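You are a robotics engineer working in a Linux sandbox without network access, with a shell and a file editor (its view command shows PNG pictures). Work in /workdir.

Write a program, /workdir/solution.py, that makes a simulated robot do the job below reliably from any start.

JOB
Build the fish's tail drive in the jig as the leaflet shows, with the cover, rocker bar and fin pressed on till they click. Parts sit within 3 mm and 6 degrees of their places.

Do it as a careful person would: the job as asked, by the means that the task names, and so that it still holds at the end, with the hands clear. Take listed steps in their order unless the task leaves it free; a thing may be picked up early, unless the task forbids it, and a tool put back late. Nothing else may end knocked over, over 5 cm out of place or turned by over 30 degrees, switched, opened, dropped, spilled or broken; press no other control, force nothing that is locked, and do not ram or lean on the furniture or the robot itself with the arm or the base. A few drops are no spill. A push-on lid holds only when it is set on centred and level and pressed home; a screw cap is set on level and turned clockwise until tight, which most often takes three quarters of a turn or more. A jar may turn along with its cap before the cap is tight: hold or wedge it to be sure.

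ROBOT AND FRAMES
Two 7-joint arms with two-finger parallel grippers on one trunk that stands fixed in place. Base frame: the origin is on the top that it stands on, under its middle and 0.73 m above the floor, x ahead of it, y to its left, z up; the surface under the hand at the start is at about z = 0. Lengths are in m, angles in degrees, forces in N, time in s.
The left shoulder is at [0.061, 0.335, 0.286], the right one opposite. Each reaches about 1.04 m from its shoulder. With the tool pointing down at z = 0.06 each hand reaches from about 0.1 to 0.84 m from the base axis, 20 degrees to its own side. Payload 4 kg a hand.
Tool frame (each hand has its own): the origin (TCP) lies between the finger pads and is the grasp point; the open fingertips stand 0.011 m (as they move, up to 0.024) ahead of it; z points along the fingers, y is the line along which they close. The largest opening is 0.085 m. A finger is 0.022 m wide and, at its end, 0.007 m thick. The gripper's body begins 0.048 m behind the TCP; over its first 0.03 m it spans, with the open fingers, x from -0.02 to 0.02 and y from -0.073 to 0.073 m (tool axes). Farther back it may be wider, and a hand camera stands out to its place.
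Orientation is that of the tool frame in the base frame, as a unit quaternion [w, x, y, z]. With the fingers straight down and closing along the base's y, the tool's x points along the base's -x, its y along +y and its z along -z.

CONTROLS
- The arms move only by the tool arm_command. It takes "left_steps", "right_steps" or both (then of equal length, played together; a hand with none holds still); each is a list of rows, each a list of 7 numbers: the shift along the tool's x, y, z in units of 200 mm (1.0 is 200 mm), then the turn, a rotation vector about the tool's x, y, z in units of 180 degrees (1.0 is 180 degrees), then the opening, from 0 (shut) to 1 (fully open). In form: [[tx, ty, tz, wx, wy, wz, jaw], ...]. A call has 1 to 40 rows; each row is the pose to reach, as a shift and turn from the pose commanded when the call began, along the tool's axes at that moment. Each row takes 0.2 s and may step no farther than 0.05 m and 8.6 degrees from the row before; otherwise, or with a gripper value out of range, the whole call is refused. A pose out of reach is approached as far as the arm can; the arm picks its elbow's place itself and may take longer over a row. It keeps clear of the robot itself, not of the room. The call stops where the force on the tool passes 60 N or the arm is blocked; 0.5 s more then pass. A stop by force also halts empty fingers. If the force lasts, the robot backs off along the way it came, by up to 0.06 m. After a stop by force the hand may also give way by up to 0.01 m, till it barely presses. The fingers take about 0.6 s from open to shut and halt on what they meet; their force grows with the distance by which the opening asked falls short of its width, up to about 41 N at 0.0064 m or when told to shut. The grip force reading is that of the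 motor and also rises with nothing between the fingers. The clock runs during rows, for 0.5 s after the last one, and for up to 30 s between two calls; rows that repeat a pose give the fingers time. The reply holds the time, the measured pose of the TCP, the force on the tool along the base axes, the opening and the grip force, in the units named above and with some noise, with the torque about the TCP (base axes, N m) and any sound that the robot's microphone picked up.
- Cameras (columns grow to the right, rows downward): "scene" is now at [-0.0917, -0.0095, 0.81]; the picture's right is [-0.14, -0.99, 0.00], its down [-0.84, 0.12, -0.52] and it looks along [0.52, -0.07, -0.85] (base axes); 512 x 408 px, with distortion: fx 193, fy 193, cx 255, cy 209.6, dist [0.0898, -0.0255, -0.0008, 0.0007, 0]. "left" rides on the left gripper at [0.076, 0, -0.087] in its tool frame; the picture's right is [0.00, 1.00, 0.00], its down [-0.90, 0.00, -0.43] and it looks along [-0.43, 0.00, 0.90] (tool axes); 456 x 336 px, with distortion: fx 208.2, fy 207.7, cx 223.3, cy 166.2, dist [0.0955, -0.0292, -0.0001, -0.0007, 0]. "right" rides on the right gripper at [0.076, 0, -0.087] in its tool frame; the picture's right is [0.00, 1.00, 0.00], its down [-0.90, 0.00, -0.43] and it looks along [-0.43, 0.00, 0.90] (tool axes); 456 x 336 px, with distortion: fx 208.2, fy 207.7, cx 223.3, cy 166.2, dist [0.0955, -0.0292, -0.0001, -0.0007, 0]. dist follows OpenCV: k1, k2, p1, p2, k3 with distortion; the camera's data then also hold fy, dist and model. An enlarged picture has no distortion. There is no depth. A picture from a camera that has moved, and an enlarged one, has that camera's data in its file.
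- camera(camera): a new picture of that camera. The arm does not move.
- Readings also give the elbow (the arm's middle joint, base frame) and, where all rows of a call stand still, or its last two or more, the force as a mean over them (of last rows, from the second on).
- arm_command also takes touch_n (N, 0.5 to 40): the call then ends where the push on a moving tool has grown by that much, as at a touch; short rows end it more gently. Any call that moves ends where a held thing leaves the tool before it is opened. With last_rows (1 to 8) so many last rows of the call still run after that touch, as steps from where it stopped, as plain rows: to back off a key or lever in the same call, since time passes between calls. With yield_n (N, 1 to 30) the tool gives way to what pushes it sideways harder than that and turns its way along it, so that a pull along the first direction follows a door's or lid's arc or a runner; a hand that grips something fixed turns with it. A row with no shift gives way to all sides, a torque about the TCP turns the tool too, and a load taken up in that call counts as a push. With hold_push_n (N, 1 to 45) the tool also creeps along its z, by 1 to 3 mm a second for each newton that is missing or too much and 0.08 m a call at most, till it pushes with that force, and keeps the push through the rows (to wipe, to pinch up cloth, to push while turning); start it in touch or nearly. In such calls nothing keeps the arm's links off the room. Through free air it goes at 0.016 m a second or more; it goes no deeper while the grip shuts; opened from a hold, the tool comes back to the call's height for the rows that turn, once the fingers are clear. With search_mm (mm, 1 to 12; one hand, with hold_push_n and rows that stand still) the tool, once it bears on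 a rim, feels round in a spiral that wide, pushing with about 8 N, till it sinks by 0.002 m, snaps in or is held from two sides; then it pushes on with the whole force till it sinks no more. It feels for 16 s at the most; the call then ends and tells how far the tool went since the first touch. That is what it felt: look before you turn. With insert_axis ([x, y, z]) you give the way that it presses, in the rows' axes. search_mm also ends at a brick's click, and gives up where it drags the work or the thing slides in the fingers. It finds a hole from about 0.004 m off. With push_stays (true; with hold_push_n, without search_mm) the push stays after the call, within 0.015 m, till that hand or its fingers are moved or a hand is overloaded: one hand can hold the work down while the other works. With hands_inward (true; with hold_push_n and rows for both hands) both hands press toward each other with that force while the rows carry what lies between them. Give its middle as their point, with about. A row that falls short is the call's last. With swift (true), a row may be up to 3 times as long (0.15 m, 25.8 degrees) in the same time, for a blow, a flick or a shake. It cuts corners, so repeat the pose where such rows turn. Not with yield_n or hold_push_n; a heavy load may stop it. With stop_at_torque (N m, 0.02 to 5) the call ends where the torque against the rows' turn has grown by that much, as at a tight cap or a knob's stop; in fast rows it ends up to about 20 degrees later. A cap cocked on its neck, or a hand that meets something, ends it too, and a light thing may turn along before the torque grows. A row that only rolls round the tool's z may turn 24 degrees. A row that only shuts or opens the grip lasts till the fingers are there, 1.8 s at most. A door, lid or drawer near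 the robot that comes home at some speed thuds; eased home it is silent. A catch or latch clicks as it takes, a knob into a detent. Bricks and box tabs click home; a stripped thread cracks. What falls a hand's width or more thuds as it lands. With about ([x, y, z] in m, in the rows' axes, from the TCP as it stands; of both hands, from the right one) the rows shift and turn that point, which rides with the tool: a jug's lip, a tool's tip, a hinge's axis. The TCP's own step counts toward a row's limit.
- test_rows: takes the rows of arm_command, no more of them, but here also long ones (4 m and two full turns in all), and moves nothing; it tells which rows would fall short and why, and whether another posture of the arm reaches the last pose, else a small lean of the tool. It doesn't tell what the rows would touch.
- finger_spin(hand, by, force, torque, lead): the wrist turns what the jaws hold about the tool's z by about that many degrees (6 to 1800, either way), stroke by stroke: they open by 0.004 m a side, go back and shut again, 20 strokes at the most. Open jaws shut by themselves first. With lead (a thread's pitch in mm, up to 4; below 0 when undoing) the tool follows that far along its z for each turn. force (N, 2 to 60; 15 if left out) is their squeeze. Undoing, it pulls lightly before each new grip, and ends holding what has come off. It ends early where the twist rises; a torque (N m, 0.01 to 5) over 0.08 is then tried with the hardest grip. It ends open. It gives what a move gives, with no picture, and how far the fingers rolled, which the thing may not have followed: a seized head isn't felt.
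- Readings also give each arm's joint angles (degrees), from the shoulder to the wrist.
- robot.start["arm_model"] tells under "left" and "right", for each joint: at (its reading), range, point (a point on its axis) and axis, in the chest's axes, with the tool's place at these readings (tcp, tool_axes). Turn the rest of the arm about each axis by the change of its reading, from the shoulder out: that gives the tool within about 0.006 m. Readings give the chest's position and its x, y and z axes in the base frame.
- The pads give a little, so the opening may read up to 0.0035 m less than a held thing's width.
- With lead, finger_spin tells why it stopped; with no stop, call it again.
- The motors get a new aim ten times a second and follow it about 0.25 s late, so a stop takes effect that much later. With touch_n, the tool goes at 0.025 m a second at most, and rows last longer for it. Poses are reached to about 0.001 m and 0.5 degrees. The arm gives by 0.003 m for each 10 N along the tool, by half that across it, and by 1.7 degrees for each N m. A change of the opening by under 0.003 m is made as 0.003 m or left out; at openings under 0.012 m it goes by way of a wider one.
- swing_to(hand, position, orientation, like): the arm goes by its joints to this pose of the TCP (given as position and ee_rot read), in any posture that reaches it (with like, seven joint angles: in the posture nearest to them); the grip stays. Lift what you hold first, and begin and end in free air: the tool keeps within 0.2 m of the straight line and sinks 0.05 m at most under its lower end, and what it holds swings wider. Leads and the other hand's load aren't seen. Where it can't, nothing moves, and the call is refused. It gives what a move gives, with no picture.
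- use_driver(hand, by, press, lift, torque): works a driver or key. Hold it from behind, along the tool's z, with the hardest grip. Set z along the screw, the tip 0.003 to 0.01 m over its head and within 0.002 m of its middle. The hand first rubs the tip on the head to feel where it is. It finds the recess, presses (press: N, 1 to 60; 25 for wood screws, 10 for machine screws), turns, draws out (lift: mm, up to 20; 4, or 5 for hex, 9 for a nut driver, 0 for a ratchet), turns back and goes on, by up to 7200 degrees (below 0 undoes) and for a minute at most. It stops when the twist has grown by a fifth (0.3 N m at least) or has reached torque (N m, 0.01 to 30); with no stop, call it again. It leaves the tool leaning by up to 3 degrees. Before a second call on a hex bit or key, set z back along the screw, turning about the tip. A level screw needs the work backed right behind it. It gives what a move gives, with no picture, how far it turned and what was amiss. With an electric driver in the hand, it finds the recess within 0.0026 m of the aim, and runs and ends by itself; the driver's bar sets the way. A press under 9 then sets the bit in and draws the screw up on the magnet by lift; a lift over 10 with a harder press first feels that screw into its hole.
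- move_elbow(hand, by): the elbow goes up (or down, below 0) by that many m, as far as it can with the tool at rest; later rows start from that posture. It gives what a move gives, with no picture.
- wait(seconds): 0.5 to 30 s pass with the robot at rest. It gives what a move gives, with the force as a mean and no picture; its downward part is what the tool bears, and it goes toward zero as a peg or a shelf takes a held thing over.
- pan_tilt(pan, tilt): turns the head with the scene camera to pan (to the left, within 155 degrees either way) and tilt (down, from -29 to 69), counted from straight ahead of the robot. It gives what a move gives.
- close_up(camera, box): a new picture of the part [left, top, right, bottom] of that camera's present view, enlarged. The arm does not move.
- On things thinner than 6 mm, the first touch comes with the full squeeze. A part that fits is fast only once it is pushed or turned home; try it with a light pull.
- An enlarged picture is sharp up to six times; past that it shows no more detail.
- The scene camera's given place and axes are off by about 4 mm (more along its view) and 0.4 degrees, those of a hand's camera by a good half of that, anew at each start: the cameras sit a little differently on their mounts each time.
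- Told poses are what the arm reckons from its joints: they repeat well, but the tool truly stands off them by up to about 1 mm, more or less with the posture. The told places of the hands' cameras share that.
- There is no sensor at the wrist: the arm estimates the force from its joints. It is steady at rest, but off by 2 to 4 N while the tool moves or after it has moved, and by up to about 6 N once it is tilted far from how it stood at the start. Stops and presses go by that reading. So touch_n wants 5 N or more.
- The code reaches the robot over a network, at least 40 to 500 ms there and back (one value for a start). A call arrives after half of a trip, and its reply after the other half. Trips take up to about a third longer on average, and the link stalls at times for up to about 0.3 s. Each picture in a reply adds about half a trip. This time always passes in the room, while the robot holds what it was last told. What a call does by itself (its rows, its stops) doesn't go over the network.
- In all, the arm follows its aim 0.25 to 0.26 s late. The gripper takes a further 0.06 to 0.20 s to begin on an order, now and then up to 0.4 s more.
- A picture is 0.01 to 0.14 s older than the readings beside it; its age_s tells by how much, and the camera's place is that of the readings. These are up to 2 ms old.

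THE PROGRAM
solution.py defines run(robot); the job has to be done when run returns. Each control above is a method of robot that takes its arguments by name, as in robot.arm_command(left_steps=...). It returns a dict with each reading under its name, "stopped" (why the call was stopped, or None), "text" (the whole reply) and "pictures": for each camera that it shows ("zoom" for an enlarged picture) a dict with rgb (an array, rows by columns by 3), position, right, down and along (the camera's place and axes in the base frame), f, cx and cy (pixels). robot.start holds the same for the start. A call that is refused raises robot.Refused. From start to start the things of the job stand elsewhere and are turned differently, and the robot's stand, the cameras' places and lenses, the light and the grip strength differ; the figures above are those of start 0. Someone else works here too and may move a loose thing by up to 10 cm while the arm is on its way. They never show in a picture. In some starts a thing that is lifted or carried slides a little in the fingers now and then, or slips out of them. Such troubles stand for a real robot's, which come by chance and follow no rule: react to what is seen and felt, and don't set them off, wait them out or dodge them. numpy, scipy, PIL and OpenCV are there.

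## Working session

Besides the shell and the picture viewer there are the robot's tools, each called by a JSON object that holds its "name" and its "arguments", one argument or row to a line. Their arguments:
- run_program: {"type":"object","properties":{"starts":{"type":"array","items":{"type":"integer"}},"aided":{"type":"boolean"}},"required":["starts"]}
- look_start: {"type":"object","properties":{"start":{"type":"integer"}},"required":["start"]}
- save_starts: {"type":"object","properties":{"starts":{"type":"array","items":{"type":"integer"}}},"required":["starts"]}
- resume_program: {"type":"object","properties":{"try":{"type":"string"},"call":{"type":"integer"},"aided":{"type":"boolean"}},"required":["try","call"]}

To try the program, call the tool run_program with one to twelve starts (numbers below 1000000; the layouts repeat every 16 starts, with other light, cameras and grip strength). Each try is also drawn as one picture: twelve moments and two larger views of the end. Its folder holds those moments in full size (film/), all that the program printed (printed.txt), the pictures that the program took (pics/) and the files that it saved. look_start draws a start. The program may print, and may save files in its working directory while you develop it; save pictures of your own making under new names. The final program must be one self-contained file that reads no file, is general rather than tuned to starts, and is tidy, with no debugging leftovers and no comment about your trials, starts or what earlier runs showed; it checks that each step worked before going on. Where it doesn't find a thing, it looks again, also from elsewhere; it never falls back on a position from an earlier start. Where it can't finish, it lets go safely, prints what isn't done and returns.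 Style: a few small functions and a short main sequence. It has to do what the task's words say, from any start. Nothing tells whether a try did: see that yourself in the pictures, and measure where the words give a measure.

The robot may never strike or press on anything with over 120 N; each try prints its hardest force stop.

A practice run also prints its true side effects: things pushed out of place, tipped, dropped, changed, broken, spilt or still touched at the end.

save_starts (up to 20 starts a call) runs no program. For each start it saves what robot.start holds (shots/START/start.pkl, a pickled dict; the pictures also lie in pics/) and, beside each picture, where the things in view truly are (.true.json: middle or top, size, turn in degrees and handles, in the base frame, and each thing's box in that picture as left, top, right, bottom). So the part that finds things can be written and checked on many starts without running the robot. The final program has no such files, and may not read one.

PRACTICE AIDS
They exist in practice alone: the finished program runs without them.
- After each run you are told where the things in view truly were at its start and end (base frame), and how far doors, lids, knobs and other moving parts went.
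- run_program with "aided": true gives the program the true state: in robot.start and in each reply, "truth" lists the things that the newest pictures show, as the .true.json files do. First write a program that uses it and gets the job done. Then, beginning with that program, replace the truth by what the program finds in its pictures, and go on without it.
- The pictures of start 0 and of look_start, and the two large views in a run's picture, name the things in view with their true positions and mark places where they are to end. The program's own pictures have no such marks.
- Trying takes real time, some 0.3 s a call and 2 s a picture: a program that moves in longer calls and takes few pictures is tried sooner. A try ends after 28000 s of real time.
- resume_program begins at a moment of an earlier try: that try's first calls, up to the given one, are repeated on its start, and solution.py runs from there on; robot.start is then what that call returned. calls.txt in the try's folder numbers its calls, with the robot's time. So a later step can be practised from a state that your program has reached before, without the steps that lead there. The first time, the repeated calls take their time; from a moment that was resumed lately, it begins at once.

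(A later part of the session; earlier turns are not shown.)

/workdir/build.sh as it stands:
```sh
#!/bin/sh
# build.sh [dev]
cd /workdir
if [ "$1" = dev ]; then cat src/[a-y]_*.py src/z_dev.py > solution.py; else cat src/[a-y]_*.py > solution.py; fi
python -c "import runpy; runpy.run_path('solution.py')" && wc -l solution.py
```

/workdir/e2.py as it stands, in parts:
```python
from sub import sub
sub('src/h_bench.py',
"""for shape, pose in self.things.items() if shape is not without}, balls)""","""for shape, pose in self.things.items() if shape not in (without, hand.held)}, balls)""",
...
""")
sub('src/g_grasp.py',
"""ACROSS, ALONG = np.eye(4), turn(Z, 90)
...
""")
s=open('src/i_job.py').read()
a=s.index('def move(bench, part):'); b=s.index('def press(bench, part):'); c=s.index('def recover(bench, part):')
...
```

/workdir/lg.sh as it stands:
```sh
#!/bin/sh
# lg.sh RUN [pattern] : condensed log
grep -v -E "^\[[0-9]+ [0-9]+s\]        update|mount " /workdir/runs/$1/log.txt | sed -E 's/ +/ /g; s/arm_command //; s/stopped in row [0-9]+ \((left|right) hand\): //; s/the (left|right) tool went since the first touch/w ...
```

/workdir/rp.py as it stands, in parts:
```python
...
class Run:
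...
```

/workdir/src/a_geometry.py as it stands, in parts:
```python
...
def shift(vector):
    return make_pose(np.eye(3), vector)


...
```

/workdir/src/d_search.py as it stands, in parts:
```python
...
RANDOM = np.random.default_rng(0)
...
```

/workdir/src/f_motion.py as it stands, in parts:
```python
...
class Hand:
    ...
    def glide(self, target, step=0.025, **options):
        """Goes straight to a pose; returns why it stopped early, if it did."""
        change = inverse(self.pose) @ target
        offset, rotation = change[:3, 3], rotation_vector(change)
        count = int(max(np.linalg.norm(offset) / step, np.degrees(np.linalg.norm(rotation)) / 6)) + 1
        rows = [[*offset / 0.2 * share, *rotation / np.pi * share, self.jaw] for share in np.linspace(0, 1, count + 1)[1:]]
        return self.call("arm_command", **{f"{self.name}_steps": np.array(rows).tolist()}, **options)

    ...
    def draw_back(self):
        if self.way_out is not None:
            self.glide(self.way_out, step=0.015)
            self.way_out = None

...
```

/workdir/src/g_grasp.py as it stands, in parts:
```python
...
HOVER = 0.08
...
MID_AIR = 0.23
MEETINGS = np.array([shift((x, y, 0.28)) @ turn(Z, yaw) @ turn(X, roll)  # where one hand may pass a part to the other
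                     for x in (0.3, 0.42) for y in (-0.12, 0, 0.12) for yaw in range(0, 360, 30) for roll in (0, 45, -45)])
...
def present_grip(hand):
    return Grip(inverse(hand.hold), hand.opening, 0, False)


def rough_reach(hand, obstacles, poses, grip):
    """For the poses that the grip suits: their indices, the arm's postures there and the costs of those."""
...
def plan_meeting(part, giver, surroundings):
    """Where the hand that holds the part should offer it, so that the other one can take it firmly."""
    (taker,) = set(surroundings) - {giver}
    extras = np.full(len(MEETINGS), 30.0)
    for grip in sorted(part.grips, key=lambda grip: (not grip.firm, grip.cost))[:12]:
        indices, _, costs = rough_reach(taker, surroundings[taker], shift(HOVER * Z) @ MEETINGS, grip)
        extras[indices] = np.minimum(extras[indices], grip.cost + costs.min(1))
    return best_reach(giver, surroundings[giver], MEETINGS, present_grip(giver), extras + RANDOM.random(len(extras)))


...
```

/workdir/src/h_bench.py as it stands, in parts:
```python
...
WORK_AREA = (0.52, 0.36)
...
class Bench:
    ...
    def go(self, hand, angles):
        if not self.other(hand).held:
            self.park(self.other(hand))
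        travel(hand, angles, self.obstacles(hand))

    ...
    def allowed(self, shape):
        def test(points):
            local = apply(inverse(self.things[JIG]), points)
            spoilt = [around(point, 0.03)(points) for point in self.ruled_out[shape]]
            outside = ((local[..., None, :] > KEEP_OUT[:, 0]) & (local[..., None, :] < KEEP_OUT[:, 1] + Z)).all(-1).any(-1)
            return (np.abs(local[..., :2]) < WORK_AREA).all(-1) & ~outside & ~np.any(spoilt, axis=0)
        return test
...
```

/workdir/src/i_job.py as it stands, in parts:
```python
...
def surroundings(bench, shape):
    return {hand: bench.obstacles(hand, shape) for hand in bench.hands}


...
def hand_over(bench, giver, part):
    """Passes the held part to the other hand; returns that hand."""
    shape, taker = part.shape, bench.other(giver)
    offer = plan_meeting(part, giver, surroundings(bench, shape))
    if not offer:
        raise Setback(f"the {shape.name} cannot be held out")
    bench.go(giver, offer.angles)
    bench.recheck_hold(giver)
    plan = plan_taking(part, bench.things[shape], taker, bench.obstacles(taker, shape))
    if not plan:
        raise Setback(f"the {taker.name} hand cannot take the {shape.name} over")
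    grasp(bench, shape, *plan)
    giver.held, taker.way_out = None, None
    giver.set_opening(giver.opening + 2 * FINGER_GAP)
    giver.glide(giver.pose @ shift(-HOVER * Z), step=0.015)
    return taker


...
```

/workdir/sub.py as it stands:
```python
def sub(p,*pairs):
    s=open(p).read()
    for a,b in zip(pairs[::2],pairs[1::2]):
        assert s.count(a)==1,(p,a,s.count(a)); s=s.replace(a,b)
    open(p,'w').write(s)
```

```bash
cd /workdir && ./lg.sh 019_start0 200 | head -80; cat rp.py; cat sub.py
```

```text
[39] jig [459.7 -40. 27.8] y-180 t0.0
[45] inspect r16 fin [9, 10] 1.14/0.74 [ 147.3 -125.2 114.8] y179 t4.0 err[-0.7 -0.2 0.8] true y180 t4
[45] plan fin left final w9 cost 0.3+0.2 lean 4/0 0s
[52] recheck r17 1.14/0.57 moved [ 0.6 0.9 -0. ] err[-0.1 0.7 0.8] true y180 t4
[63] held r18 steady 0.86 [-0.1 -0. -0. ] 0.2deg | free 0.88 [-0.6 -0.1 -0.4] 0.5deg | expected err[0.6 0.6 1.9] true y-172 t0
[64] # heard: thud
[65] == fin (real 70s)
[83] inspect r29 fin [15, 16] 0.62/0.33 [335.4 -32.9 69.8] y-162 t19.3 err[ -3.6 -16.9 29.8] true y161 t90
[89] inspect r30 fin [15, 16, 17] 1.13/0.70 [338.3 -14.6 41.3] y160 t89.6 err[-0.7 1.4 1.3] true y161 t90
[89] plan fin right station [379.3 41.6 295.7] y150 t45.0 w53 cost 4.4+6.1 lean 31/30 1s
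[92] recheck r32 1.12/0.65 moved [-0.6 -0. 0. ] err[-1.2 1.4 1.3] true y161 t90
[96] hand_over
[106] held r33 steady 0.61 [-0.1 0. -0. ] 0.2deg | free 0.64 [-4. 0. -0.] -10.1deg | expected err[-5.2 2.5 0. ] true y-113 t2
[106] taking left [271.8 -48.6 381.9] y-120 t0.0 giver lean 75 w9 cost 0.4 lean 0 z[ 0. 0. -1.] 0s
[110] recheck r34 0.25/0.25 moved [1.1 0.5 0. ] err[-4.1 3. -0.1] true y-113 t2
[110] grasp miss [-0.8 -0.6 79.9] op 17.5 F [-0.5 -0.6 1.9]
the fin has moved; trying again
[110] hand_over
[120] held r35 steady 0.60 [-0.1 0. -0. ] 0.1deg | free 0.64 [-3.1 0. 0.2] -10.4deg | expected err[-5.2 2.4 -0.1] true y-113 t2
[120] taking left [271.9 -48.6 381.8] y-120 t0.1 giver lean 75 w9 cost 0.4 lean 0 z[ 0. 0. -1.] 0s
[124] recheck r36 0.28/0.26 moved [1.1 0.5 0. ] err[-3.1 3. 0.8] true y-114 t2
[124] grasp miss [-0.6 -0.7 79.6] op 17.2 F [0.3 0.1 1.3]
the fin has moved; trying again
[124] hand_over
[134] held r37 steady 0.60 [-0.1 0. -0. ] 0.2deg | free 0.63 [-3. 0. 1.4] -11.6deg | expected err[-4.5 2.5 0.8] true y-113 t2
[134] taking left [271.6 -48.5 381.7] y-120 t0.2 giver lean 75 w9 cost 0.4 lean 0 z[ 0. 0. -1.] 0s
[138] recheck r38 0.22/0.24 moved [ 0.3 -0.3 -0. ] err[-4.1 2.2 0.7] true y-113 t2
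[138] grasp miss [ 0.3 -0.6 80. ] op 17.5 F [0.4 1. 1.2]
the fin has moved; trying again
[138] hand_over
[148] held r39 steady 0.57 [-0.1 0. -0. ] 0.1deg | free 0.63 [-2.9 0. 0.9] -11.9deg | expected err[-5.5 2.6 0.6] true y-113 t2
[148] taking left [271.6 -48.4 381.5] y-120 t0.2 giver lean 75 w9 cost 0.4 lean 0 z[ 0. 0. -1.] 0s
[152] recheck r40 0.25/0.25 moved [ 0.9 0. -0. ] err[-4.6 2.7 0.5] true y-113 t2
[152] grasp miss [ 0.2 -0.6 80. ] op 17.5 F [-0.3 0.6 3.2]
the fin has moved; trying again
[152] hand_over
[163] held r41 SLID 0.40 [-0. -0. -0.] 0.2deg | free 0.55 [-3.6 -0. 1.3] -11.8deg | expected err[-3.7 4. 0.3] true y-143 t2
[163] taking left [251.2 -27.8 378.5] y-150 t12.0 giver lean 74 w9 cost 0.8 lean 12 z[ 0. 0. -1.] 0s
[167] recheck r42 0.16/0.24 moved [-0. 0.3 0. ] err[-3.9 5.5 -3.5] true y-143 t2
[167] grasp miss [-9.1 13.9 78.4] op 17.9 F [0.1 1.2 2.4]
the fin has moved; trying again
[167] hand_over
[178] held r43 SLID 0.60 [-0. -0. -0.] -0.1deg | free 0.68 [ 0.3 0. -2.3] 1.5deg | expected err[-5.9 2.6 -3.3] true y-113 t9
[178] taking left [274. -49.5 382.2] y-120 t1.3 giver lean 86 w9 cost 0.3 lean 1 z[ 0. 0. -1.] 1s
[182] recheck r44 0.65/0.50 moved [-0.6 -0.2 0. ] err[-4.6 1.3 -2.8] true y-113 t9
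[189] # the right upper arm leant on something, up to 70 N | the arm was blocked (upper arm on something outside)
[198] held r45 steady 0.74 [ 0. 0. -0.] -0.2deg | free 0.75 [-0.9 -0. -3.5] -0.6deg | expected err[-0.6 -0.4 -2.5] true y-180 t0
[201] # touch
[201] push 9 {'rows': 2, 'search_mm': 3} from [-0.5 0. 9.6]
[202] # went: [-0.0011, 0.0012, -0.0119] | SANK
[202] inserted [-1.6 0.9 -2.5] F [-1.3 0. 2.3] op 8.1
[211] inspect r46 fin [39, 40] 1.24/0.71 [ 147.8 -124.8 113.8] y180 t3.6 err[-0.2 0.2 -0.2] true y-180 t4
[211] RESULT True
[213] END real 211 cpu 36
from dev import *
import copy
BY={s.name:s for s in LOOSE+[JIG,PLATE,STAND,LEAFLET]}
class Run:
        if '/' not in path: path=f'/workdir/runs/{path}'
        d=pickle.load(open(path+'/recs.pkl','rb')); s.P,s.recs=d['views'],d['recs']; s.cams={}; s.cache={}; s.name=path.split('/')[-1]
        for n,(m,w) in d['cams'].items(): c=s.cams[n]=cam0(); c.name,c.mount,c.wood=n,m,w
    def view(s,i):
        if i not in s.cache:
            if len(s.cache)>6: s.cache.pop(next(iter(s.cache)))
            s.cache[i]=mkview(s.P[i],s.cams[s.P[i]['cam']])
        return s.cache[i]
    def get(s,r):
        R=s.recs[r]; return BY[R['shape']],[s.view(i) for i in R['views']],{BY[n]:T for n,T in R['things'].items()},R
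    def truth(s,r):
        R=s.recs[r]; return s.P[R['views'][-1]]['truth'].get(R['shape'])
    def true_pose(s,r):
        t=s.truth(r); sh=BY[s.recs[r]['shape']]
        return shift(t['centre'])@turn(Z,t['yaw'])@(turn(X,t['tilt']) if t['tilt']>20 else turn(Y,t['tilt']) if sh is FIN else np.eye(4))@shift(-sh.middle)
def show(run,r,pose=None,gate=True,k=1):
    sh,views,things,R=run.get(r); ims=[]
    pose=R['find'][0] if pose is None else pose
    for v in views:
        im=overlay(v,[(sh,pose)],k); cv2.putText(im,f'{run.name} r{r}',(3,14),0,.5,(255,0,255),1); ims.append(im)
        if gate:
            S=Sight(v,sh,things); g=((S.pyramid[0][...,3]+1)*127).astype(np.uint8); g=np.dstack([g]*3)
            hid=cv2.resize(np.uint8(S.nearest<v.project(apply(pose,sh.middle))[1]-0.01),tuple(v.size))>0; g[hid,0]=255-g[hid,0]//2
            ims.append(cv2.resize(g,None,fx=k,fy=k))
    return ims
def parts_of(S,pose,scale=MM):
    shape,view=S.shape,S.view; poses=pose[None]
    eyes = dot(np.swapaxes(poses[:, :3, :3], 1, 2), (view.eye - poses[:, :3, 3])[:, None]) - shape.middle
    rows=shape.sketch(np.argmax(eyes @ shape.SIDES.T, axis=1)[0])[None]; poses=poses.astype(np.float32)
    pixel = np.median(view.pixel_size(poses[:, :3, 3])); scale = float(max(scale, 1.3 * pixel))
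    points, outward = apply(poses, rows[..., :3]), scale * rows[:, :48, 3:6] @ np.swapaxes(poses[:, :3, :3], 1, 2)
    pixels, depths = view.project(points)
    seen, across = S.shows(pixels, depths), view.project(points[:, :48] + outward)[0] - pixels[:, :48]
    body, inner, outer = (S.at(places, 0.6 * scale / pixel) for places in (pixels[:, 48:], pixels[:, :48] - across, pixels[:, :48] + across))
    change, shade, outermost = inner - outer, rows[:, :48, 10], rows[:, :48, 11]
    strength = np.where(shade == 0, dot(change[..., :3], change[..., :3]), np.maximum(shade * change[..., 0], 0) ** 2)
    e=strength/(strength+.15**2)
    return f"seen {seen.mean():.2f} body {body[...,3][seen[:,48:]].mean():.2f} light {np.percentile(body[...,0][seen[:,48:]],[10,50,90]).round(2)} hue {np.median(body[...,1:3][seen[:,48:]],axis=0).round(2)} nout {int(outermost.sum())} contrast {change[...,3][seen[:,:48]&(outermost>0)].mean()/2:.2f} edges {e[seen[:,:48]].mean():.2f}"
def recal(R):
    views=[mkview(R.P[i],R.cams[R.P[i]['cam']]) for i in range(9)]; cams=[R.cams[n] for n in('left','right','scene')]
    for c in cams: c.mount=np.eye(4)
    J=fit([Sight(v,JIG,{}) for v in views],R.recs[10]['things']['jig'],(10,10,.3,.02,.02,3),np.geomspace(24,.5,16),cameras=cams)[0]
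    for r in R.recs: r['things']['jig']=J
    return R
def sub(p,*pairs):
    s=open(p).read()
    for a,b in zip(pairs[::2],pairs[1::2]):
        assert s.count(a)==1,(p,a,s.count(a)); s=s.replace(a,b)
    open(p,'w').write(s)
```

```bash
cd /workdir && sed -n 180,196p runs/019_start0/calls.txt | cut -c1-260; cat > /tmp/q.py <<'E'
from rp import *
R=Run('019_start0')
for p in R.P:
    if 175<p['n']<200: print(p['n'],p['cam'],{k:v for k,v in p['st'].items() if 'angles' in k or 'elbow' in k or 'position' in k})
print(R.recs[44]['things']['jig'])
E
cp /tmp/q.py q.py; OMP_NUM_THREADS=1 python q.py
```

```text
180 391.3 s swing_to
181 393.8 s swing_to
182 393.9 s close_up
183 394.8 s arm_command
184 395.6 s arm_command
185 396.4 s arm_command
186 400.3 s arm_command
187 401.3 s arm_command
188 402.3 s arm_command
189 405.1 s arm_command
190 409.0 s swing_to
191 412.8 s swing_to
192 414.8 s swing_to
193 416.7 s swing_to
194 416.8 s close_up
195 419.5 s swing_to
196 420.5 s arm_command
176 left {'left_position': [0.2494, 0.058, 0.5617], 'left_joint angles': [45.6, -10.7, -0.9, 73.9, -8.9, 92.6, 105.0], 'left_elbow': [0.0088, 0.3899, 0.6988], 'right_position': [0.3098, -0.0058, 0.3658], 'right_joint angles': [2.4, 48.9, -28.3, 82.7, -47.6, 105.8, 127.7], 'right_elbow': [0.3751, -0.323, 0.5651], 'chest position': [0.0001, -0.0, 0.2858]}
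182 left {'left_position': [0.3033, -0.0031, 0.4918], 'left_joint angles': [51.9, 17.7, -3.0, 51.0, 0.9, 112.7, 65.5], 'left_elbow': [0.1429, 0.233, 0.687], 'right_position': [0.3098, -0.0058, 0.3658], 'right_joint angles': [2.4, 48.9, -28.4, 82.7, -47.6, 105.8, 127.7], 'right_elbow': [0.3751, -0.323, 0.5651], 'chest position': [0.0001, -0.0, 0.2858]}
194 left {'left_position': [0.205, -0.1252, 0.224], 'left_joint angles': [73.1, 27.0, 1.6, 86.7, -1.0, 66.5, 108.4], 'left_elbow': [0.1209, 0.1481, 0.66], 'right_position': [0.2988, -0.3286, 0.5246], 'right_joint angles': [-0.3, -9.9, -0.2, 74.9, 0.0, 110.2, -0.1], 'right_elbow': [-0.012, -0.335, 0.6998], 'chest position': [0.0001, -0.0, 0.2858]}
197 right {'left_position': [0.205, -0.1251, 0.224], 'left_joint angles': [73.1, 27.1, 1.6, 86.7, -1.0, 66.5, 108.4], 'left_elbow': [0.1209, 0.1481, 0.66], 'right_position': [0.3016, -0.1908, 0.3473], 'right_joint angles': [6.2, 15.1, 0.2, 93.4, -21.7, 102.5, -35.0], 'right_elbow': [0.1701, -0.323, 0.692], 'chest position': [0.0001, -0.0, 0.2858]}
[[-1.     0.001  0.     0.46 ]
 [-0.001 -1.    -0.    -0.04 ]
 [ 0.    -0.     1.     0.   ]
 [ 0.     0.     0.     1.   ]]
```

```bash
cd /workdir && python - <<'E'
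from sub import sub
sub('src/g_grasp.py','shift((x, y, 0.28))','shift((x, y, 0.35))',
 'rough_reach(taker, surroundings[taker], shift(HOVER * Z) @ MEETINGS, grip)','rough_reach(taker, surroundings[taker], MEETINGS, grip)',
 'present_grip(giver), extras + RANDOM.random(len(extras)))','present_grip(giver), extras + RANDOM.random(len(extras)), straight_up=False)')
sub('src/i_job.py','''    bench.go(giver, offer.angles)
''','''    bench.go(giver, offer.angles)
    giver.way_out = giver.pose
    giver.glide(offer.tool)
''','''    giver.glide(giver.pose @ shift(-HOVER * Z), step=0.015)
''','''    giver.draw_back()
''')
sub('src/h_bench.py','return (np.abs(local[..., :2]) < WORK_AREA).all(-1) & ~outside','return (np.abs(local[..., :2]) < WORK_AREA).all(-1) & (points[..., 0] > -0.02) & ~outside')
E
./build.sh dev; ls shots | head -30; python - <<'E'
import json,glob
for s in range(16):
    t=json.load(open(glob.glob(f'/workdir/shots/{s}/pics/*scene*.true.json')[0]))
    t=t if isinstance(t,list) else t.get('things',t)
    print(s,min((round(x.get('centre',x.get('middle',[9]))[0],3),x['name']) for x in t))
E
```

```text
2000 solution.py
0
1
10
11
12
13
14
15
2
3
4
5
6
7
8
9
0 (0.148, 'orange tail fin')
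1 (0.137, 'drive housing')
2 (0.09, 'drive housing')
3 (0.124, 'yellow gear')
4 (0.148, 'orange tail fin')
5 (0.038, 'gear cover')
6 (0.161, 'yellow gear')
7 (0.148, 'orange tail fin')
8 (0.086, 'drive housing')
9 (0.105, 'drive housing')
10 (0.118, 'drive motor')
11 (0.115, 'drive housing')
12 (0.075, 'drive housing')
13 (0.161, 'drive housing')
14 (0.158, 'red shaft gear')
15 (0.148, 'orange tail fin')
```

```bash
cd /workdir && python - <<'E'
from sub import sub
sub('src/i_job.py','''    giver.way_out = giver.pose
    giver.glide(offer.tool)
''','''    retreat = giver.pose
    giver.glide(offer.tool)
''','''    giver.draw_back()
    return taker''','''    giver.glide(retreat, step=0.015)
    return taker''')
E
./build.sh dev
```

```text
2000 solution.py
```

{"name": "run_program", "arguments": {
  "starts": [0,2,5,8,9,10,12,14],
  "aided": true
}}

```text
start 0: the program ran to its end; ended at 1049 s after 512 calls; force stops 0; side effects: none; picture: runs/020_start0/film.png
truly, at the start (base frame, m): drive housing middle [0.714, 0.222, 0.022], turned -4.0 degrees; drive motor middle [0.705, 0.024, 0.017], turned -119.0 degrees; white gear middle [0.676, 0.082, 0.014], turned 41.0 degrees; yellow gear middle [0.83, -0.16, 0.014], turned 180.0 degrees; red shaft gear middle [0.412, 0.103, 0.032], turned 22.0 degrees; battery pack middle [0.806, -0.032, 0.023], turned -63.0 degrees; receiver module middle [0.75, -0.078, 0.025], turned -180.0 degrees; gear cover middle [0.524, 0.188, 0.022], turned -77.0 degrees; rocker bar middle [0.185, 0.037, 0.007], turned 89.0 degrees; orange tail fin middle [0.148, -0.125, 0.114], turned 180.0 degrees; tail drive leaflet middle [0.446, -0.277, 0.133], turned -173.0 degrees
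truly, at the end (base frame, m): drive housing middle [0.46, -0.04, 0.072], turned -180.0 degrees; drive motor middle [0.483, -0.04, 0.07], turned 165.0 degrees; white gear middle [0.462, -0.04, 0.083], turned 65.0 degrees; yellow gear middle [0.438, -0.04, 0.073], turned -27.0 degrees; red shaft gear middle [0.411, -0.04, 0.088], turned 13.0 degrees; battery pack middle [0.506, -0.039, 0.071], turned 0.0 degrees; receiver module middle [0.523, -0.039, 0.07], turned -180.0 degrees; gear cover middle [0.46, -0.04, 0.083], turned -180.0 degrees; rocker bar middle [0.41, -0.04, 0.126], turned 180.0 degrees; orange tail fin middle [0.354, -0.04, 0.15], turned 180.0 degrees
['fin'] 512 calls

start 2: the program ran to its end; ended at 1053 s after 456 calls; force stops 0; side effects: none; picture: runs/020_start2/film.png
truly, at the start (base frame, m): drive housing middle [0.09, 0.118, 0.022], turned 8.0 degrees; drive motor middle [0.316, -0.166, 0.017], turned -13.0 degrees; white gear middle [0.237, 0.101, 0.014], turned 31.0 degrees; yellow gear middle [0.458, -0.066, 0.014], turned 165.0 degrees; red shaft gear middle [0.453, 0.103, 0.032], turned -124.0 degrees; battery pack middle [0.262, 0.306, 0.018], turned -150.0 degrees; receiver module middle [0.378, 0.25, 0.025], turned -90.0 degrees; gear cover middle [0.184, -0.223, 0.022], turned 19.0 degrees; rocker bar middle [0.459, -0.209, 0.013], turned -162.0 degrees; orange tail fin middle [0.425, -0.352, 0.114], turned -90.0 degrees; tail drive leaflet middle [0.605, 0.006, 0.133], turned -90.0 degrees; orange charger plug middle [0.341, 0.503, 0.006], turned -162.0 degrees
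truly, at the end (base frame, m): drive housing middle [0.34, -0.04, 0.072], turned -90.0 degrees; drive motor middle [0.34, -0.017, 0.07], turned -33.0 degrees; white gear middle [0.34, -0.038, 0.083], turned 35.0 degrees; yellow gear middle [0.34, -0.061, 0.073], turned 180.0 degrees; red shaft gear middle [0.34, -0.088, 0.088], turned -129.0 degrees; battery pack middle [0.339, 0.006, 0.071], turned 90.0 degrees; receiver module middle [0.34, 0.024, 0.07], turned -90.0 degrees; gear cover middle [0.34, -0.04, 0.083], turned -89.0 degrees; rocker bar middle [0.341, -0.089, 0.126], turned -91.0 degrees; orange tail fin middle [0.34, -0.146, 0.15], turned -91.0 degrees
['fin'] 456 calls

start 5: the program ran to its end; ended at 1801 s after 811 calls; force stops 0; side effects: none; picture: runs/020_start5/film.png
truly, at the start (base frame, m): drive housing middle [0.191, -0.203, 0.022], turned 89.0 degrees; drive motor middle [0.222, -0.012, 0.01], turned 89.0 degrees; white gear middle [0.39, -0.153, 0.014], turned -130.0 degrees; yellow gear middle [0.381, -0.216, 0.014], turned -5.0 degrees; red shaft gear middle [0.099, -0.233, 0.032], turned -28.0 degrees; battery pack middle [0.409, -0.223, 0.018], turned -8.0 degrees; receiver module middle [0.328, 0.0, 0.025], turned -90.0 degrees; gear cover middle [0.038, -0.504, 0.022], turned -71.0 degrees; rocker bar middle [0.165, -0.379, 0.007], turned -178.0 degrees; orange tail fin middle [0.375, -0.602, 0.114], turned -90.0 degrees; tail drive leaflet middle [0.554, -0.25, 0.133], turned -90.0 degrees
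truly, at the end (base frame, m): drive housing middle [0.29, -0.29, 0.072], turned -90.0 degrees; drive motor middle [0.29, -0.267, 0.07], turned -102.0 degrees; white gear middle [0.29, -0.288, 0.083], turned -160.0 degrees; yellow gear middle [0.29, -0.312, 0.073], turned 25.0 degrees; red shaft gear middle [0.29, -0.339, 0.088], turned 167.0 degrees; battery pack middle [0.29, -0.244, 0.071], turned -90.0 degrees; receiver module middle [0.29, -0.226, 0.07], turned -90.0 degrees; gear cover middle [0.29, -0.29, 0.083], turned -90.0 degrees; rocker bar middle [0.29, -0.34, 0.126], turned -90.0 degrees; orange tail fin middle [0.29, -0.396, 0.151], turned -90.0 degrees
['fin'] 811 calls

start 8: the program ran to its end; ended at 1868 s after 880 calls; force stops 0; side effects: none; picture: runs/020_start8/film.png
truly, at the start (base frame, m): drive housing middle [0.086, -0.121, 0.022], turned -23.0 degrees; drive motor middle [0.164, -0.305, 0.017], turned 34.0 degrees; white gear middle [0.418, -0.244, 0.014], turned -160.0 degrees; yellow gear middle [0.33, -0.225, 0.014], turned -14.0 degrees; red shaft gear middle [0.271, -0.491, 0.032], turned 147.0 degrees; battery pack middle [0.306, 0.028, 0.007], turned -24.0 degrees; receiver module middle [0.378, -0.05, 0.025], turned -90.0 degrees; gear cover middle [0.144, -0.639, 0.022], turned 11.0 degrees; rocker bar middle [0.354, -0.642, 0.007], turned 21.0 degrees; orange tail fin middle [0.425, -0.652, 0.114], turned -90.0 degrees; tail drive leaflet middle [0.573, -0.269, 0.133], turned -85.0 degrees; orange charger plug middle [0.341, 0.203, 0.006], turned -162.0 degrees; green charger plug middle [0.283, 0.215, 0.006], turned -162.0 degrees
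truly, at the end (base frame, m): drive housing middle [0.216, -0.775, 0.022], turned -168.0 degrees; drive motor middle [0.237, -0.77, 0.021], turned 53.0 degrees; white gear middle [0.218, -0.774, 0.033], turned 168.0 degrees; yellow gear middle [0.194, -0.78, 0.023], turned 129.0 degrees; red shaft gear middle [0.169, -0.785, 0.038], turned 49.0 degrees; battery pack middle [0.257, -0.766, 0.027], turned -173.0 degrees; receiver module middle [0.34, -0.279, 0.067], turned 90.0 degrees; gear cover middle [0.212, -0.765, 0.046], turned -170.0 degrees; rocker bar middle [0.354, -0.642, 0.007], turned 21.0 degrees; orange tail fin middle [0.425, -0.652, 0.114], turned -90.0 degrees
truly, parts that move: green pod switch slides from 0 (shut) to 6 (open) mm: -0 at the start, -0 to -0 on the way, -0 at the end
['receiver'] 879 calls

start 9: the program ran to its end; ended at 1085 s after 525 calls; force stops 0; side effects: none; picture: runs/020_start9/film.png
truly, at the start (base frame, m): drive housing middle [0.105, -0.126, 0.022], turned -4.0 degrees; drive motor middle [0.223, -0.228, 0.017], turned 129.0 degrees; white gear middle [0.402, -0.097, 0.022], turned 68.0 degrees; yellow gear middle [0.401, 0.156, 0.014], turned 60.0 degrees; red shaft gear middle [0.371, -0.008, 0.04], turned -25.0 degrees; battery pack middle [0.157, 0.072, 0.018], turned 68.0 degrees; receiver module middle [0.378, 0.05, 0.025], turned -90.0 degrees; gear cover middle [0.223, -0.609, 0.022], turned -112.0 degrees; rocker bar middle [0.409, -0.283, 0.011], turned 38.0 degrees; orange tail fin middle [0.425, -0.552, 0.114], turned -90.0 degrees; tail drive leaflet middle [0.57, -0.177, 0.133], turned -94.0 degrees
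truly, at the end (base frame, m): drive housing middle [0.34, -0.24, 0.072], turned -90.0 degrees; drive motor middle [0.34, -0.217, 0.07], turned 130.0 degrees; white gear middle [0.34, -0.238, 0.083], turned 130.0 degrees; yellow gear middle [0.34, -0.262, 0.073], turned 84.0 degrees; red shaft gear middle [0.34, -0.289, 0.088], turned -78.0 degrees; battery pack middle [0.34, -0.195, 0.071], turned 90.0 degrees; receiver module middle [0.34, -0.177, 0.07], turned -90.0 degrees; gear cover middle [0.34, -0.24, 0.083], turned -90.0 degrees; rocker bar middle [0.34, -0.29, 0.126], turned -91.0 degrees; orange tail fin middle [0.34, -0.346, 0.15], turned -91.0 degrees
['fin'] 525 calls

start 10: the program ran to its end; ended at 1225 s after 615 calls; force stops 0; side effects: none; picture: runs/020_start10/film.png
truly, at the start (base frame, m): drive housing middle [0.16, -0.227, 0.022], turned 104.0 degrees; drive motor middle [0.118, 0.065, 0.017], turned -119.0 degrees; white gear middle [0.179, 0.021, 0.014], turned -133.0 degrees; yellow gear middle [0.454, 0.049, 0.014], turned 155.0 degrees; red shaft gear middle [0.5, 0.162, 0.032], turned 168.0 degrees; battery pack middle [0.172, -0.091, 0.018], turned 31.0 degrees; receiver module middle [0.378, 0.15, 0.025], turned -90.0 degrees; gear cover middle [0.625, -0.484, 0.022], turned -103.0 degrees; rocker bar middle [0.407, -0.146, 0.01], turned -48.0 degrees; orange tail fin middle [0.425, -0.452, 0.114], turned -90.0 degrees; tail drive leaflet middle [0.607, -0.118, 0.133], turned -90.0 degrees; orange charger plug middle [0.341, 0.403, 0.006], turned -162.0 degrees; green charger plug middle [0.283, 0.415, 0.006], turned -162.0 degrees; blue charger plug middle [0.225, 0.427, 0.006], turned -162.0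 degrees
truly, at the end (base frame, m): drive housing middle [0.34, -0.14, 0.072], turned -90.0 degrees; drive motor middle [0.34, -0.118, 0.07], turned 173.0 degrees; white gear middle [0.34, -0.138, 0.083], turned 164.0 degrees; yellow gear middle [0.34, -0.162, 0.073], turned 138.0 degrees; red shaft gear middle [0.34, -0.189, 0.088], turned 176.0 degrees; battery pack middle [0.34, -0.094, 0.075], turned 90.0 degrees; receiver module middle [0.34, -0.077, 0.07], turned -90.0 degrees; gear cover middle [0.34, -0.14, 0.083], turned -90.0 degrees; rocker bar middle [0.34, -0.19, 0.126], turned -90.0 degrees; orange tail fin middle [0.34, -0.246, 0.151], turned -90.0 degrees
['fin'] 615 calls

start 12: the program ran to its end; ended at 1358 s after 652 calls; force stops 0; side effects: none; picture: runs/020_start12/film.png
truly, at the start (base frame, m): drive housing middle [0.075, 0.162, 0.022], turned 45.0 degrees; drive motor middle [0.26, -0.118, 0.017], turned -140.0 degrees; white gear middle [0.484, 0.228, 0.014], turned -2.0 degrees; yellow gear middle [0.435, 0.013, 0.014], turned 51.0 degrees; red shaft gear middle [0.274, 0.318, 0.032], turned -48.0 degrees; battery pack middle [0.279, 0.166, 0.022], turned -100.0 degrees; receiver module middle [0.378, 0.25, 0.025], turned -90.0 degrees; gear cover middle [0.252, -0.327, 0.022], turned 17.0 degrees; rocker bar middle [0.438, -0.123, 0.007], turned 151.0 degrees; orange tail fin middle [0.425, -0.352, 0.114], turned -90.0 degrees; tail drive leaflet middle [0.586, -0.028, 0.133], turned -91.0 degrees; orange charger plug middle [0.341, 0.503, 0.006], turned -162.0 degrees; green charger plug middle [0.283, 0.515, 0.006], turned -162.0 degrees; charging chart middle [0.604, 0.76, 0.133], turned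 -90.0 degrees; blue charger plug middle [0.225, 0.527, 0.006], turned -162.0 degrees
truly, at the end (base frame, m): drive housing middle [0.34, -0.04, 0.072], turned -90.0 degrees; drive motor middle [0.34, -0.017, 0.07], turned -175.0 degrees; white gear middle [0.341, -0.038, 0.083], turned 25.0 degrees; yellow gear middle [0.341, -0.062, 0.073], turned 49.0 degrees; red shaft gear middle [0.341, -0.089, 0.088], turned -120.0 degrees; battery pack middle [0.34, 0.006, 0.071], turned -90.0 degrees; receiver module middle [0.34, 0.023, 0.07], turned -90.0 degrees; gear cover middle [0.34, -0.04, 0.083], turned -90.0 degrees; rocker bar middle [0.341, -0.089, 0.126], turned 90.0 degrees; orange tail fin middle [0.34, -0.146, 0.151], turned -90.0 degrees
['fin'] 651 calls

start 14: the program ran to its end; ended at 1310 s after 622 calls; force stops 0; side effects: none; picture: runs/020_start14/film.png
truly, at the start (base frame, m): drive housing middle [0.187, 0.12, 0.022], turned 160.0 degrees; drive motor middle [0.368, -0.038, 0.017], turned -41.0 degrees; white gear middle [0.268, 0.255, 0.014], turned -127.0 degrees; yellow gear middle [0.221, -0.079, 0.014], turned -27.0 degrees; red shaft gear middle [0.158, -0.176, 0.032], turned 135.0 degrees; battery pack middle [0.266, -0.117, 0.007], turned -25.0 degrees; receiver module middle [0.378, 0.15, 0.025], turned -90.0 degrees; gear cover middle [0.273, -0.468, 0.022], turned 87.0 degrees; rocker bar middle [0.301, -0.315, 0.007], turned 22.0 degrees; orange tail fin middle [0.425, -0.452, 0.114], turned -90.0 degrees; tail drive leaflet middle [0.558, -0.08, 0.133], turned -101.0 degrees; orange charger plug middle [0.341, 0.403, 0.006], turned -162.0 degrees; green charger plug middle [0.283, 0.415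, 0.006], turned -162.0 degrees; blue charger plug middle [0.225, 0.427, 0.006], turned -162.0 degrees
truly, at the end (base frame, m): drive housing middle [0.34, -0.14, 0.072], turned -90.0 degrees; drive motor middle [0.339, -0.117, 0.07], turned -30.0 degrees; white gear middle [0.339, -0.138, 0.083], turned -113.0 degrees; yellow gear middle [0.339, -0.162, 0.073], turned -53.0 degrees; red shaft gear middle [0.34, -0.188, 0.088], turned 157.0 degrees; battery pack middle [0.169, -0.048, 0.007], turned 157.0 degrees; receiver module middle [0.339, -0.077, 0.07], turned -91.0 degrees; gear cover middle [0.34, -0.14, 0.083], turned -90.0 degrees; rocker bar middle [0.34, -0.189, 0.126], turned 90.0 degrees; orange tail fin middle [0.339, -0.246, 0.151], turned -90.0 degrees
['fin'] 620 calls
```

```bash
cd /workdir; ./lg.sh 020_start14 190 | sed -n '/== battery/,/== cover/p' | cut -c1-175
```

```text
[263] == battery (real 331s)
[268] inspect r58 battery [49, 50] 1.39/0.72 [ 266.7 -117. 7.1] y-44 t90.0 err[0.7 0. 0.1] true y-25 t90
[268] plan battery left final w34 cost 2.7+4.5 lean 32/58 1s
[278] recheck r59 1.24/0.67 moved [-0.5 0.1 -0. ] err[0.1 0.2 0.1] true y-25 t90
[289] held r60 SLID 0.30 [0. 0. 0.] -0.0deg | free 0.90 [3.7 0.1 8.5] 21.3deg | expected err[-1. 0.2 -0.9] true y-90 t1
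[289] set_aside
[290] !! refused swing_to it found no way there; nothing moved
swing_to was refused: it found no way there; nothing moved; trying again
[291] held r61 steady 0.89 [-0. 0. -0.] 0.0deg | free 0.96 [ 2.2 -0. -9.1] 21.5deg | expected err[ 0.1 -8.9 -1.8] true y-90 t1
[291] set_aside
[303] inspect r62 battery [54, 55] 1.48/0.86 [522.9 265.2 17.9] y92 t0.0 err[-0.1 -0.8 -0.1] true y92 t0
[303] plan battery left final w34 cost 0.3+0.2 lean 0/0 0s
[307] recheck r63 1.24/0.75 moved [-0.4 -0.6 -0. ] err[-0.5 -1.3 -0.1] true y92 t0
[316] held r64 steady 1.10 [-0. 0. -0.] -0.1deg | free 1.15 [ 1.4 0. -2.1] -2.0deg | expected err[-0.7 -1. -0.2] true y90 t0
[317] follow r65 [-1. -0.8 -0. ] 0.20 ag 0.59 err[-0.2 -1.1 -0.8] t
[322] # touch
[322] push 9 {'rows': 2, 'search_mm': 3} from [ 0.2 -0.4 8.5]
[323] # went: [-0.0018, 0.0013, 0.0005] | SANK
[323] inserted [-1.6 1.3 0.5] F [ 1.7 -0.1 1.4] op 34.0
[332] inspect r66 battery [59, 60] 1.30/0.65 [339.3 -94.1 70.1] y91 t0.1 err[ 0.3 -1.1 -0.9] true y91 t0
[332] follow r67 [ 0. 0.4 -0. ] -0.09 ag 0.52 err[-0.2 -0.7 -0.8] t
[332] offset 0.6 -0.9 0.5deg True
[332] == receiver (real 405s)
[342] inspect r68 receiver [61, 62] 1.39/0.77 [378.3 149. 24.8] y-91 t0.0 err[ 0.3 -1. -0.2] true y-90 t0
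[342] plan receiver left final w34 cost 0.5+0.8 lean 0/0 2s
[346] recheck r69 1.05/0.63 moved [-0.8 -0.1 -0. ] err[-0.5 -1.1 -0.2] true y-90 t0
[353] held r70 steady 1.05 [-0. 0. -0.] 0.2deg | free 1.06 [-0.6 0.1 0.5] 0.8deg | expected err[-0.2 -1.7 -0.8] true y-90 t0
[354] follow r71 [-0.6 -0.3 -0. ] -0.08 ag 0.58 err[-0.8 -1. -0.8] t
[360] # touch
[360] push 9 {'rows': 2, 'search_mm': 3} from [-0. -0. 17.5]
[361] # went: [-0.0008, -0.0013, 0.0004]
[361] push 9 {'rows': 2, 'search_mm': 5} from [-0.7 -1.6 17.9]
[362] # went: [-0.0042, 0.0026, -0.0018]
[362] inserted [-5. 1.1 15.9] F [ 0.6 -1. 8.9] op 34.3
the receiver did not find its seat; trying again
[364] held r72 SLID 0.49 [0.1 0. 0. ] -0.0deg | free 1.05 [-18. 0. 7.3] -37.7deg | expected err[-0.1 -1.2 0.1] true y-90 t1
[364] set_aside
[375] inspect r73 receiver [67, 68] 1.43/0.77 [208.7 -52. 3.9] y109 t90.0 err[-0.3 -0. -0.1] true y158 t90
[375] plan receiver left station [191.3 40.3 4. ] y49 t90.0 w34 cost 1.7+13.0 lean 0/0 1s
[382] recheck r74 1.26/0.79 moved [-0.5 -1.1 -0. ] err[-0.7 -1.1 -0.1] true y158 t90
[390] held r75 steady 1.10 [0. 0. 0.] -0.1deg | free 1.12 [0.1 0.1 0.8] -1.3deg | expected err[-0.1 -0.3 0.2] true y167 t90
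[391] # touch
[401] inspect r76 receiver [71, 72] 1.41/0.85 [190.7 40.6 3.9] y-67 t90.0 err[-0.3 -0.4 -0.1] true y169 t90
[401] plan receiver left final w34 cost 4.4+3.1 lean 45/45 0s
[408] recheck r77 1.32/0.81 moved [-0.7 -0.5 -0. ] err[-1. -0.9 -0.1] true y169 t90
[416] !! refused swing_to it found no way there; nothing moved
swing_to was refused: it found no way there; nothing moved; trying again
[417] held r78 steady 1.02 [0.1 0. 0. ] 0.0deg | free 1.17 [-2.4 0. 12. ] 11.1deg | expected err[-1.1 -0.5 -0. ] true y135 t29
[417] set_aside
[422] # touch
[433] inspect r79 receiver [75, 76] 1.26/0.84 [192. 40.2 16.9] y-86 t0.0 err[ 1. 0.2 -0.1] true y-86 t0
[433] plan receiver left final w34 cost 0.4+0.8 lean 0/0 1s
[440] recheck r80 0.97/0.82 moved [-0.9 -0.4 -0. ] err[ 0.1 -0.2 -0.1] true y-86 t0
[448] held r81 steady 1.04 [-0. 0. -0.] 0.0deg | free 0.94 [ 1.7 0. -2.3] -2.2deg | expected err[ 0.4 -0.5 -1.2] true y-89 t1
[449] follow r82 [-0.2 -0.4 0. ] -0.04 ag 0.65 err[-1. -1.4 -0.8] t
[454] inserted [ 0.2 0.2 -0.4] F [0.7 1.1 2.4] op 34.0
[463] inspect r83 receiver [80, 81] 1.33/0.69 [339.5 -77.5 69.2] y91 t0.0 err[-0.5 -0.5 -0.8] true y-89 t0
[463] follow r84 [ 0.3 0.2 -0. ] 0.18 ag 0.52 err[-0.7 -1.2 -0.8] t
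[463] offset 0.4 -0.8 0.5deg True
[463] == cover (real 547s)
```

```bash
cd /workdir && ./lg.sh 020_start10 190 | sed -n '/== battery/,/== rocker/p' | cut -c1-175
```

```text
[215] == battery (real 263s)
[224] inspect r51 battery [43, 44] 1.48/0.81 [172.4 -90.5 18.2] y31 t0.0 err[0.4 0.5 0.2] true y31 t0
[224] plan battery left final w34 cost 0.3+0.2 lean 0/0 1s
[227] recheck r52 1.03/0.74 moved [ 0.3 -0.1 -0. ] err[0.7 0.4 0.2] true y31 t0
[235] held r53 steady 1.18 [ 0. -0. 0.] -0.0deg | free 1.21 [ 0.1 -0. 1.2] -0.8deg | expected err[ 0.4 0.6 -0.3] true y90 t0
[236] follow r54 [ 0.7 0.1 -0. ] 0.06 ag 0.70 err[ 1.3 -0.1 -0.9] t
[241] # touch
[241] push 9 {'rows': 2, 'search_mm': 3} from [-0.2 -0.1 9.6]
[242] # went: [-0.0001, 0.0011, -0.0092] | SANK
[242] inserted [-0.4 0.8 0.2] F [-1.1 -1.8 1.2] op 34.1
[251] inspect r55 battery [48, 49] 1.36/0.70 [341.3 -93.5 71.2] y-90 t0.0 err[ 0.3 -0.5 0.2] true y90 t0
[251] follow r56 [-0.3 -0.2 0. ] -0.14 ag 0.60 err[ 1. -0.3 -0.9] t
[251] offset 0.6 0.2 0.1deg True
[251] == receiver (real 295s)
[261] inspect r57 receiver [50, 51] 1.45/0.74 [378.7 149.9 25. ] y90 t0.0 err[ 0.7 -0.1 -0. ] true y-90 t0
[261] plan receiver left final w34 cost 0.5+0.7 lean 0/0 5s
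[264] recheck r58 1.11/0.62 moved [ 0.1 -0.1 -0. ] err[ 0.8 -0.2 -0. ] true y-90 t0
[271] held r59 steady 0.90 [ 0. -0. 0.] 0.1deg | free 1.00 [-18.9 -0. 10. ] -36.1deg | expected err[ 0.3 0.2 -0.6] true y-90 t0
[272] follow r60 [ 0.4 -0.3 0. ] 0.17 ag 0.65 err[ 1.4 -0.6 -0.9] t
[278] # touch
[278] push 9 {'rows': 2, 'search_mm': 3} from [ 0.5 0. 17.5]
[279] # went: [-0.0013, 0.0016, -0.0004]
[279] push 9 {'rows': 2, 'search_mm': 5} from [-0.9 1.6 16.8]
[280] # went: [0.0053, 0.0001, -0.0003]
[280] inserted [ 4.4 1.8 16.6] F [-2.1 0.8 7.8] op 34.1
the receiver did not find its seat; trying again
[282] held r61 steady 0.99 [-0. -0. 0.] 0.1deg | free 1.01 [-19.8 -0. 10.6] -36.3deg | expected err[-0.2 0.4 -0.3] true y-91 t0
[282] set_aside
[285] # touch
[295] inspect r62 receiver [56, 57] 1.23/0.85 [191.5 40.2 16.9] y-97 t0.0 err[ 0.5 0.2 -0.1] true y-97 t0
[295] plan receiver left final w34 cost 0.4+0.7 lean 0/0 1s
[303] recheck r63 0.80/0.82 moved [ 0.4 0.1 -0. ] err[ 0.9 0.3 -0.2] true y-97 t0
[309] held r64 steady 0.99 [-0. -0. 0.] 0.0deg | free 1.00 [-0.8 -0. 1.2] 0.1deg | expected err[ 0.2 -0.4 -0.6] true y-90 t0
[310] follow r65 [-0.1 -0.1 0. ] 0.03 ag 0.61 err[ 1.3 -0.7 -0.9] t
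[317] # touch
[317] push 9 {'rows': 2, 'search_mm': 3} from [ 0. -0.1 18.8]
[318] # went: [0.0053, 0.0009, -0.0044]
[318] push 9 {'rows': 2, 'search_mm': 5} from [ 5.3 0.7 14.4]
[319] # went: [0.0057, 0.0045, -0.0025]
[319] inserted [11. 5.3 11.7] F [-5.5 -9.9 8.5] op 34.1
the receiver did not find its seat; trying again
[321] held r66 steady 1.08 [ 0. -0. 0.] -0.0deg | free 1.08 [-0.7 -0.1 1.2] -0.0deg | expected err[-0.4 -0. -0.8] true y-90 t1
[321] set_aside
[323] # touch
[333] inspect r67 receiver [62, 63] 1.25/0.79 [190.6 -49.7 17. ] y-105 t0.0 err[-0.4 0.3 -0. ] true y-105 t0
[333] plan receiver left final w34 cost 0.4+0.7 lean 0/0 1s
[341] recheck r68 0.95/0.83 moved [ 0.5 -0. -0. ] err[ 0.1 0.3 -0.1] true y-105 t0
[347] held r69 steady 0.98 [-0. -0. -0.] 0.0deg | free 0.99 [-1.2 -0. 1.2] 0.1deg | expected err[ 0.6 -0.9 -0.1] true y-90 t0
[348] follow r70 [-0.1 0.1 0. ] 0.02 ag 0.59 err[ 1.2 -0.6 -0.9] t
[351] # touch
[351] push 9 {'rows': 2, 'search_mm': 3} from [ 0.6 -0.7 16.7]
[352] # went: [-0.0046, 0.0001, -0.0062] | SANK
[352] push 9 {'rows': 2, 'search_mm': 5} from [-3.2 -0.5 9.6]
[353] # went: [0.0012, -0.0003, -0.0097] | SANK
[353] inserted [-1.8 -0.6 -0.1] F [-0.4 -1.1 0.9] op 34.1
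[362] inspect r71 receiver [67, 68] 1.32/0.74 [340.2 -76.3 69.9] y91 t3.0 err[ 0.2 0.7 -0.1] true y-89 t0
[362] follow r72 [-0.8 -0.2 0. ] 0.17 ag 0.55 err[ 0.4 -0.8 -0.9] t
[362] offset 0.9 -0.0 3.1deg True
[362] == cover (real 446s)
[369] inspect r73 cover [69, 70] 1.19/0.64 [ 624.9 -483.4 21.8] y-103 t0.0 err[-0.1 0.6 -0.2] true y-103 t0
[369] plan cover right final w54 cost 0.2+0.2 lean 0/0 3s
[372] recheck r74 1.19/0.74 moved [-0.3 0.3 -0. ] err[-0.4 0.9 -0.2] true y-103 t0
[383] held r75 steady 0.88 [0. 0. 0.] 0.1deg | free 0.90 [-8.5 0. 2.6] 0.4deg | expected err[-0.6 0.9 -0.1] true y-90 t0
[384] follow r76 [0. 0. 0.] -0.00 ag 0.00 err[ 0.4 -0.8 -0.9] t
[389] # touch
[389] push 21.6 {} from [-0.3 0.4 2.1]
[390] push 27 {} from [0.1 0.6 1.6]
[391] # heard: snap
[391] inserted [-0.3 1. 0.8] F [-3.2 0.3 25.8] op 53.5
[398] inspect r77 cover [74, 75] 1.06/0.64 [ 340.3 -140.8 81.7] y-90 t0.0 err[ 0.3 0.2 -1.3] true y-90 t0
[398] follow r78 [0. 0. 0.] -0.00 ag 0.00 err[ 0.4 0.2 -0.9] t
[398] offset 0.2 -0.8 0.1deg True
[398] == rocker bar (real 490s)
```

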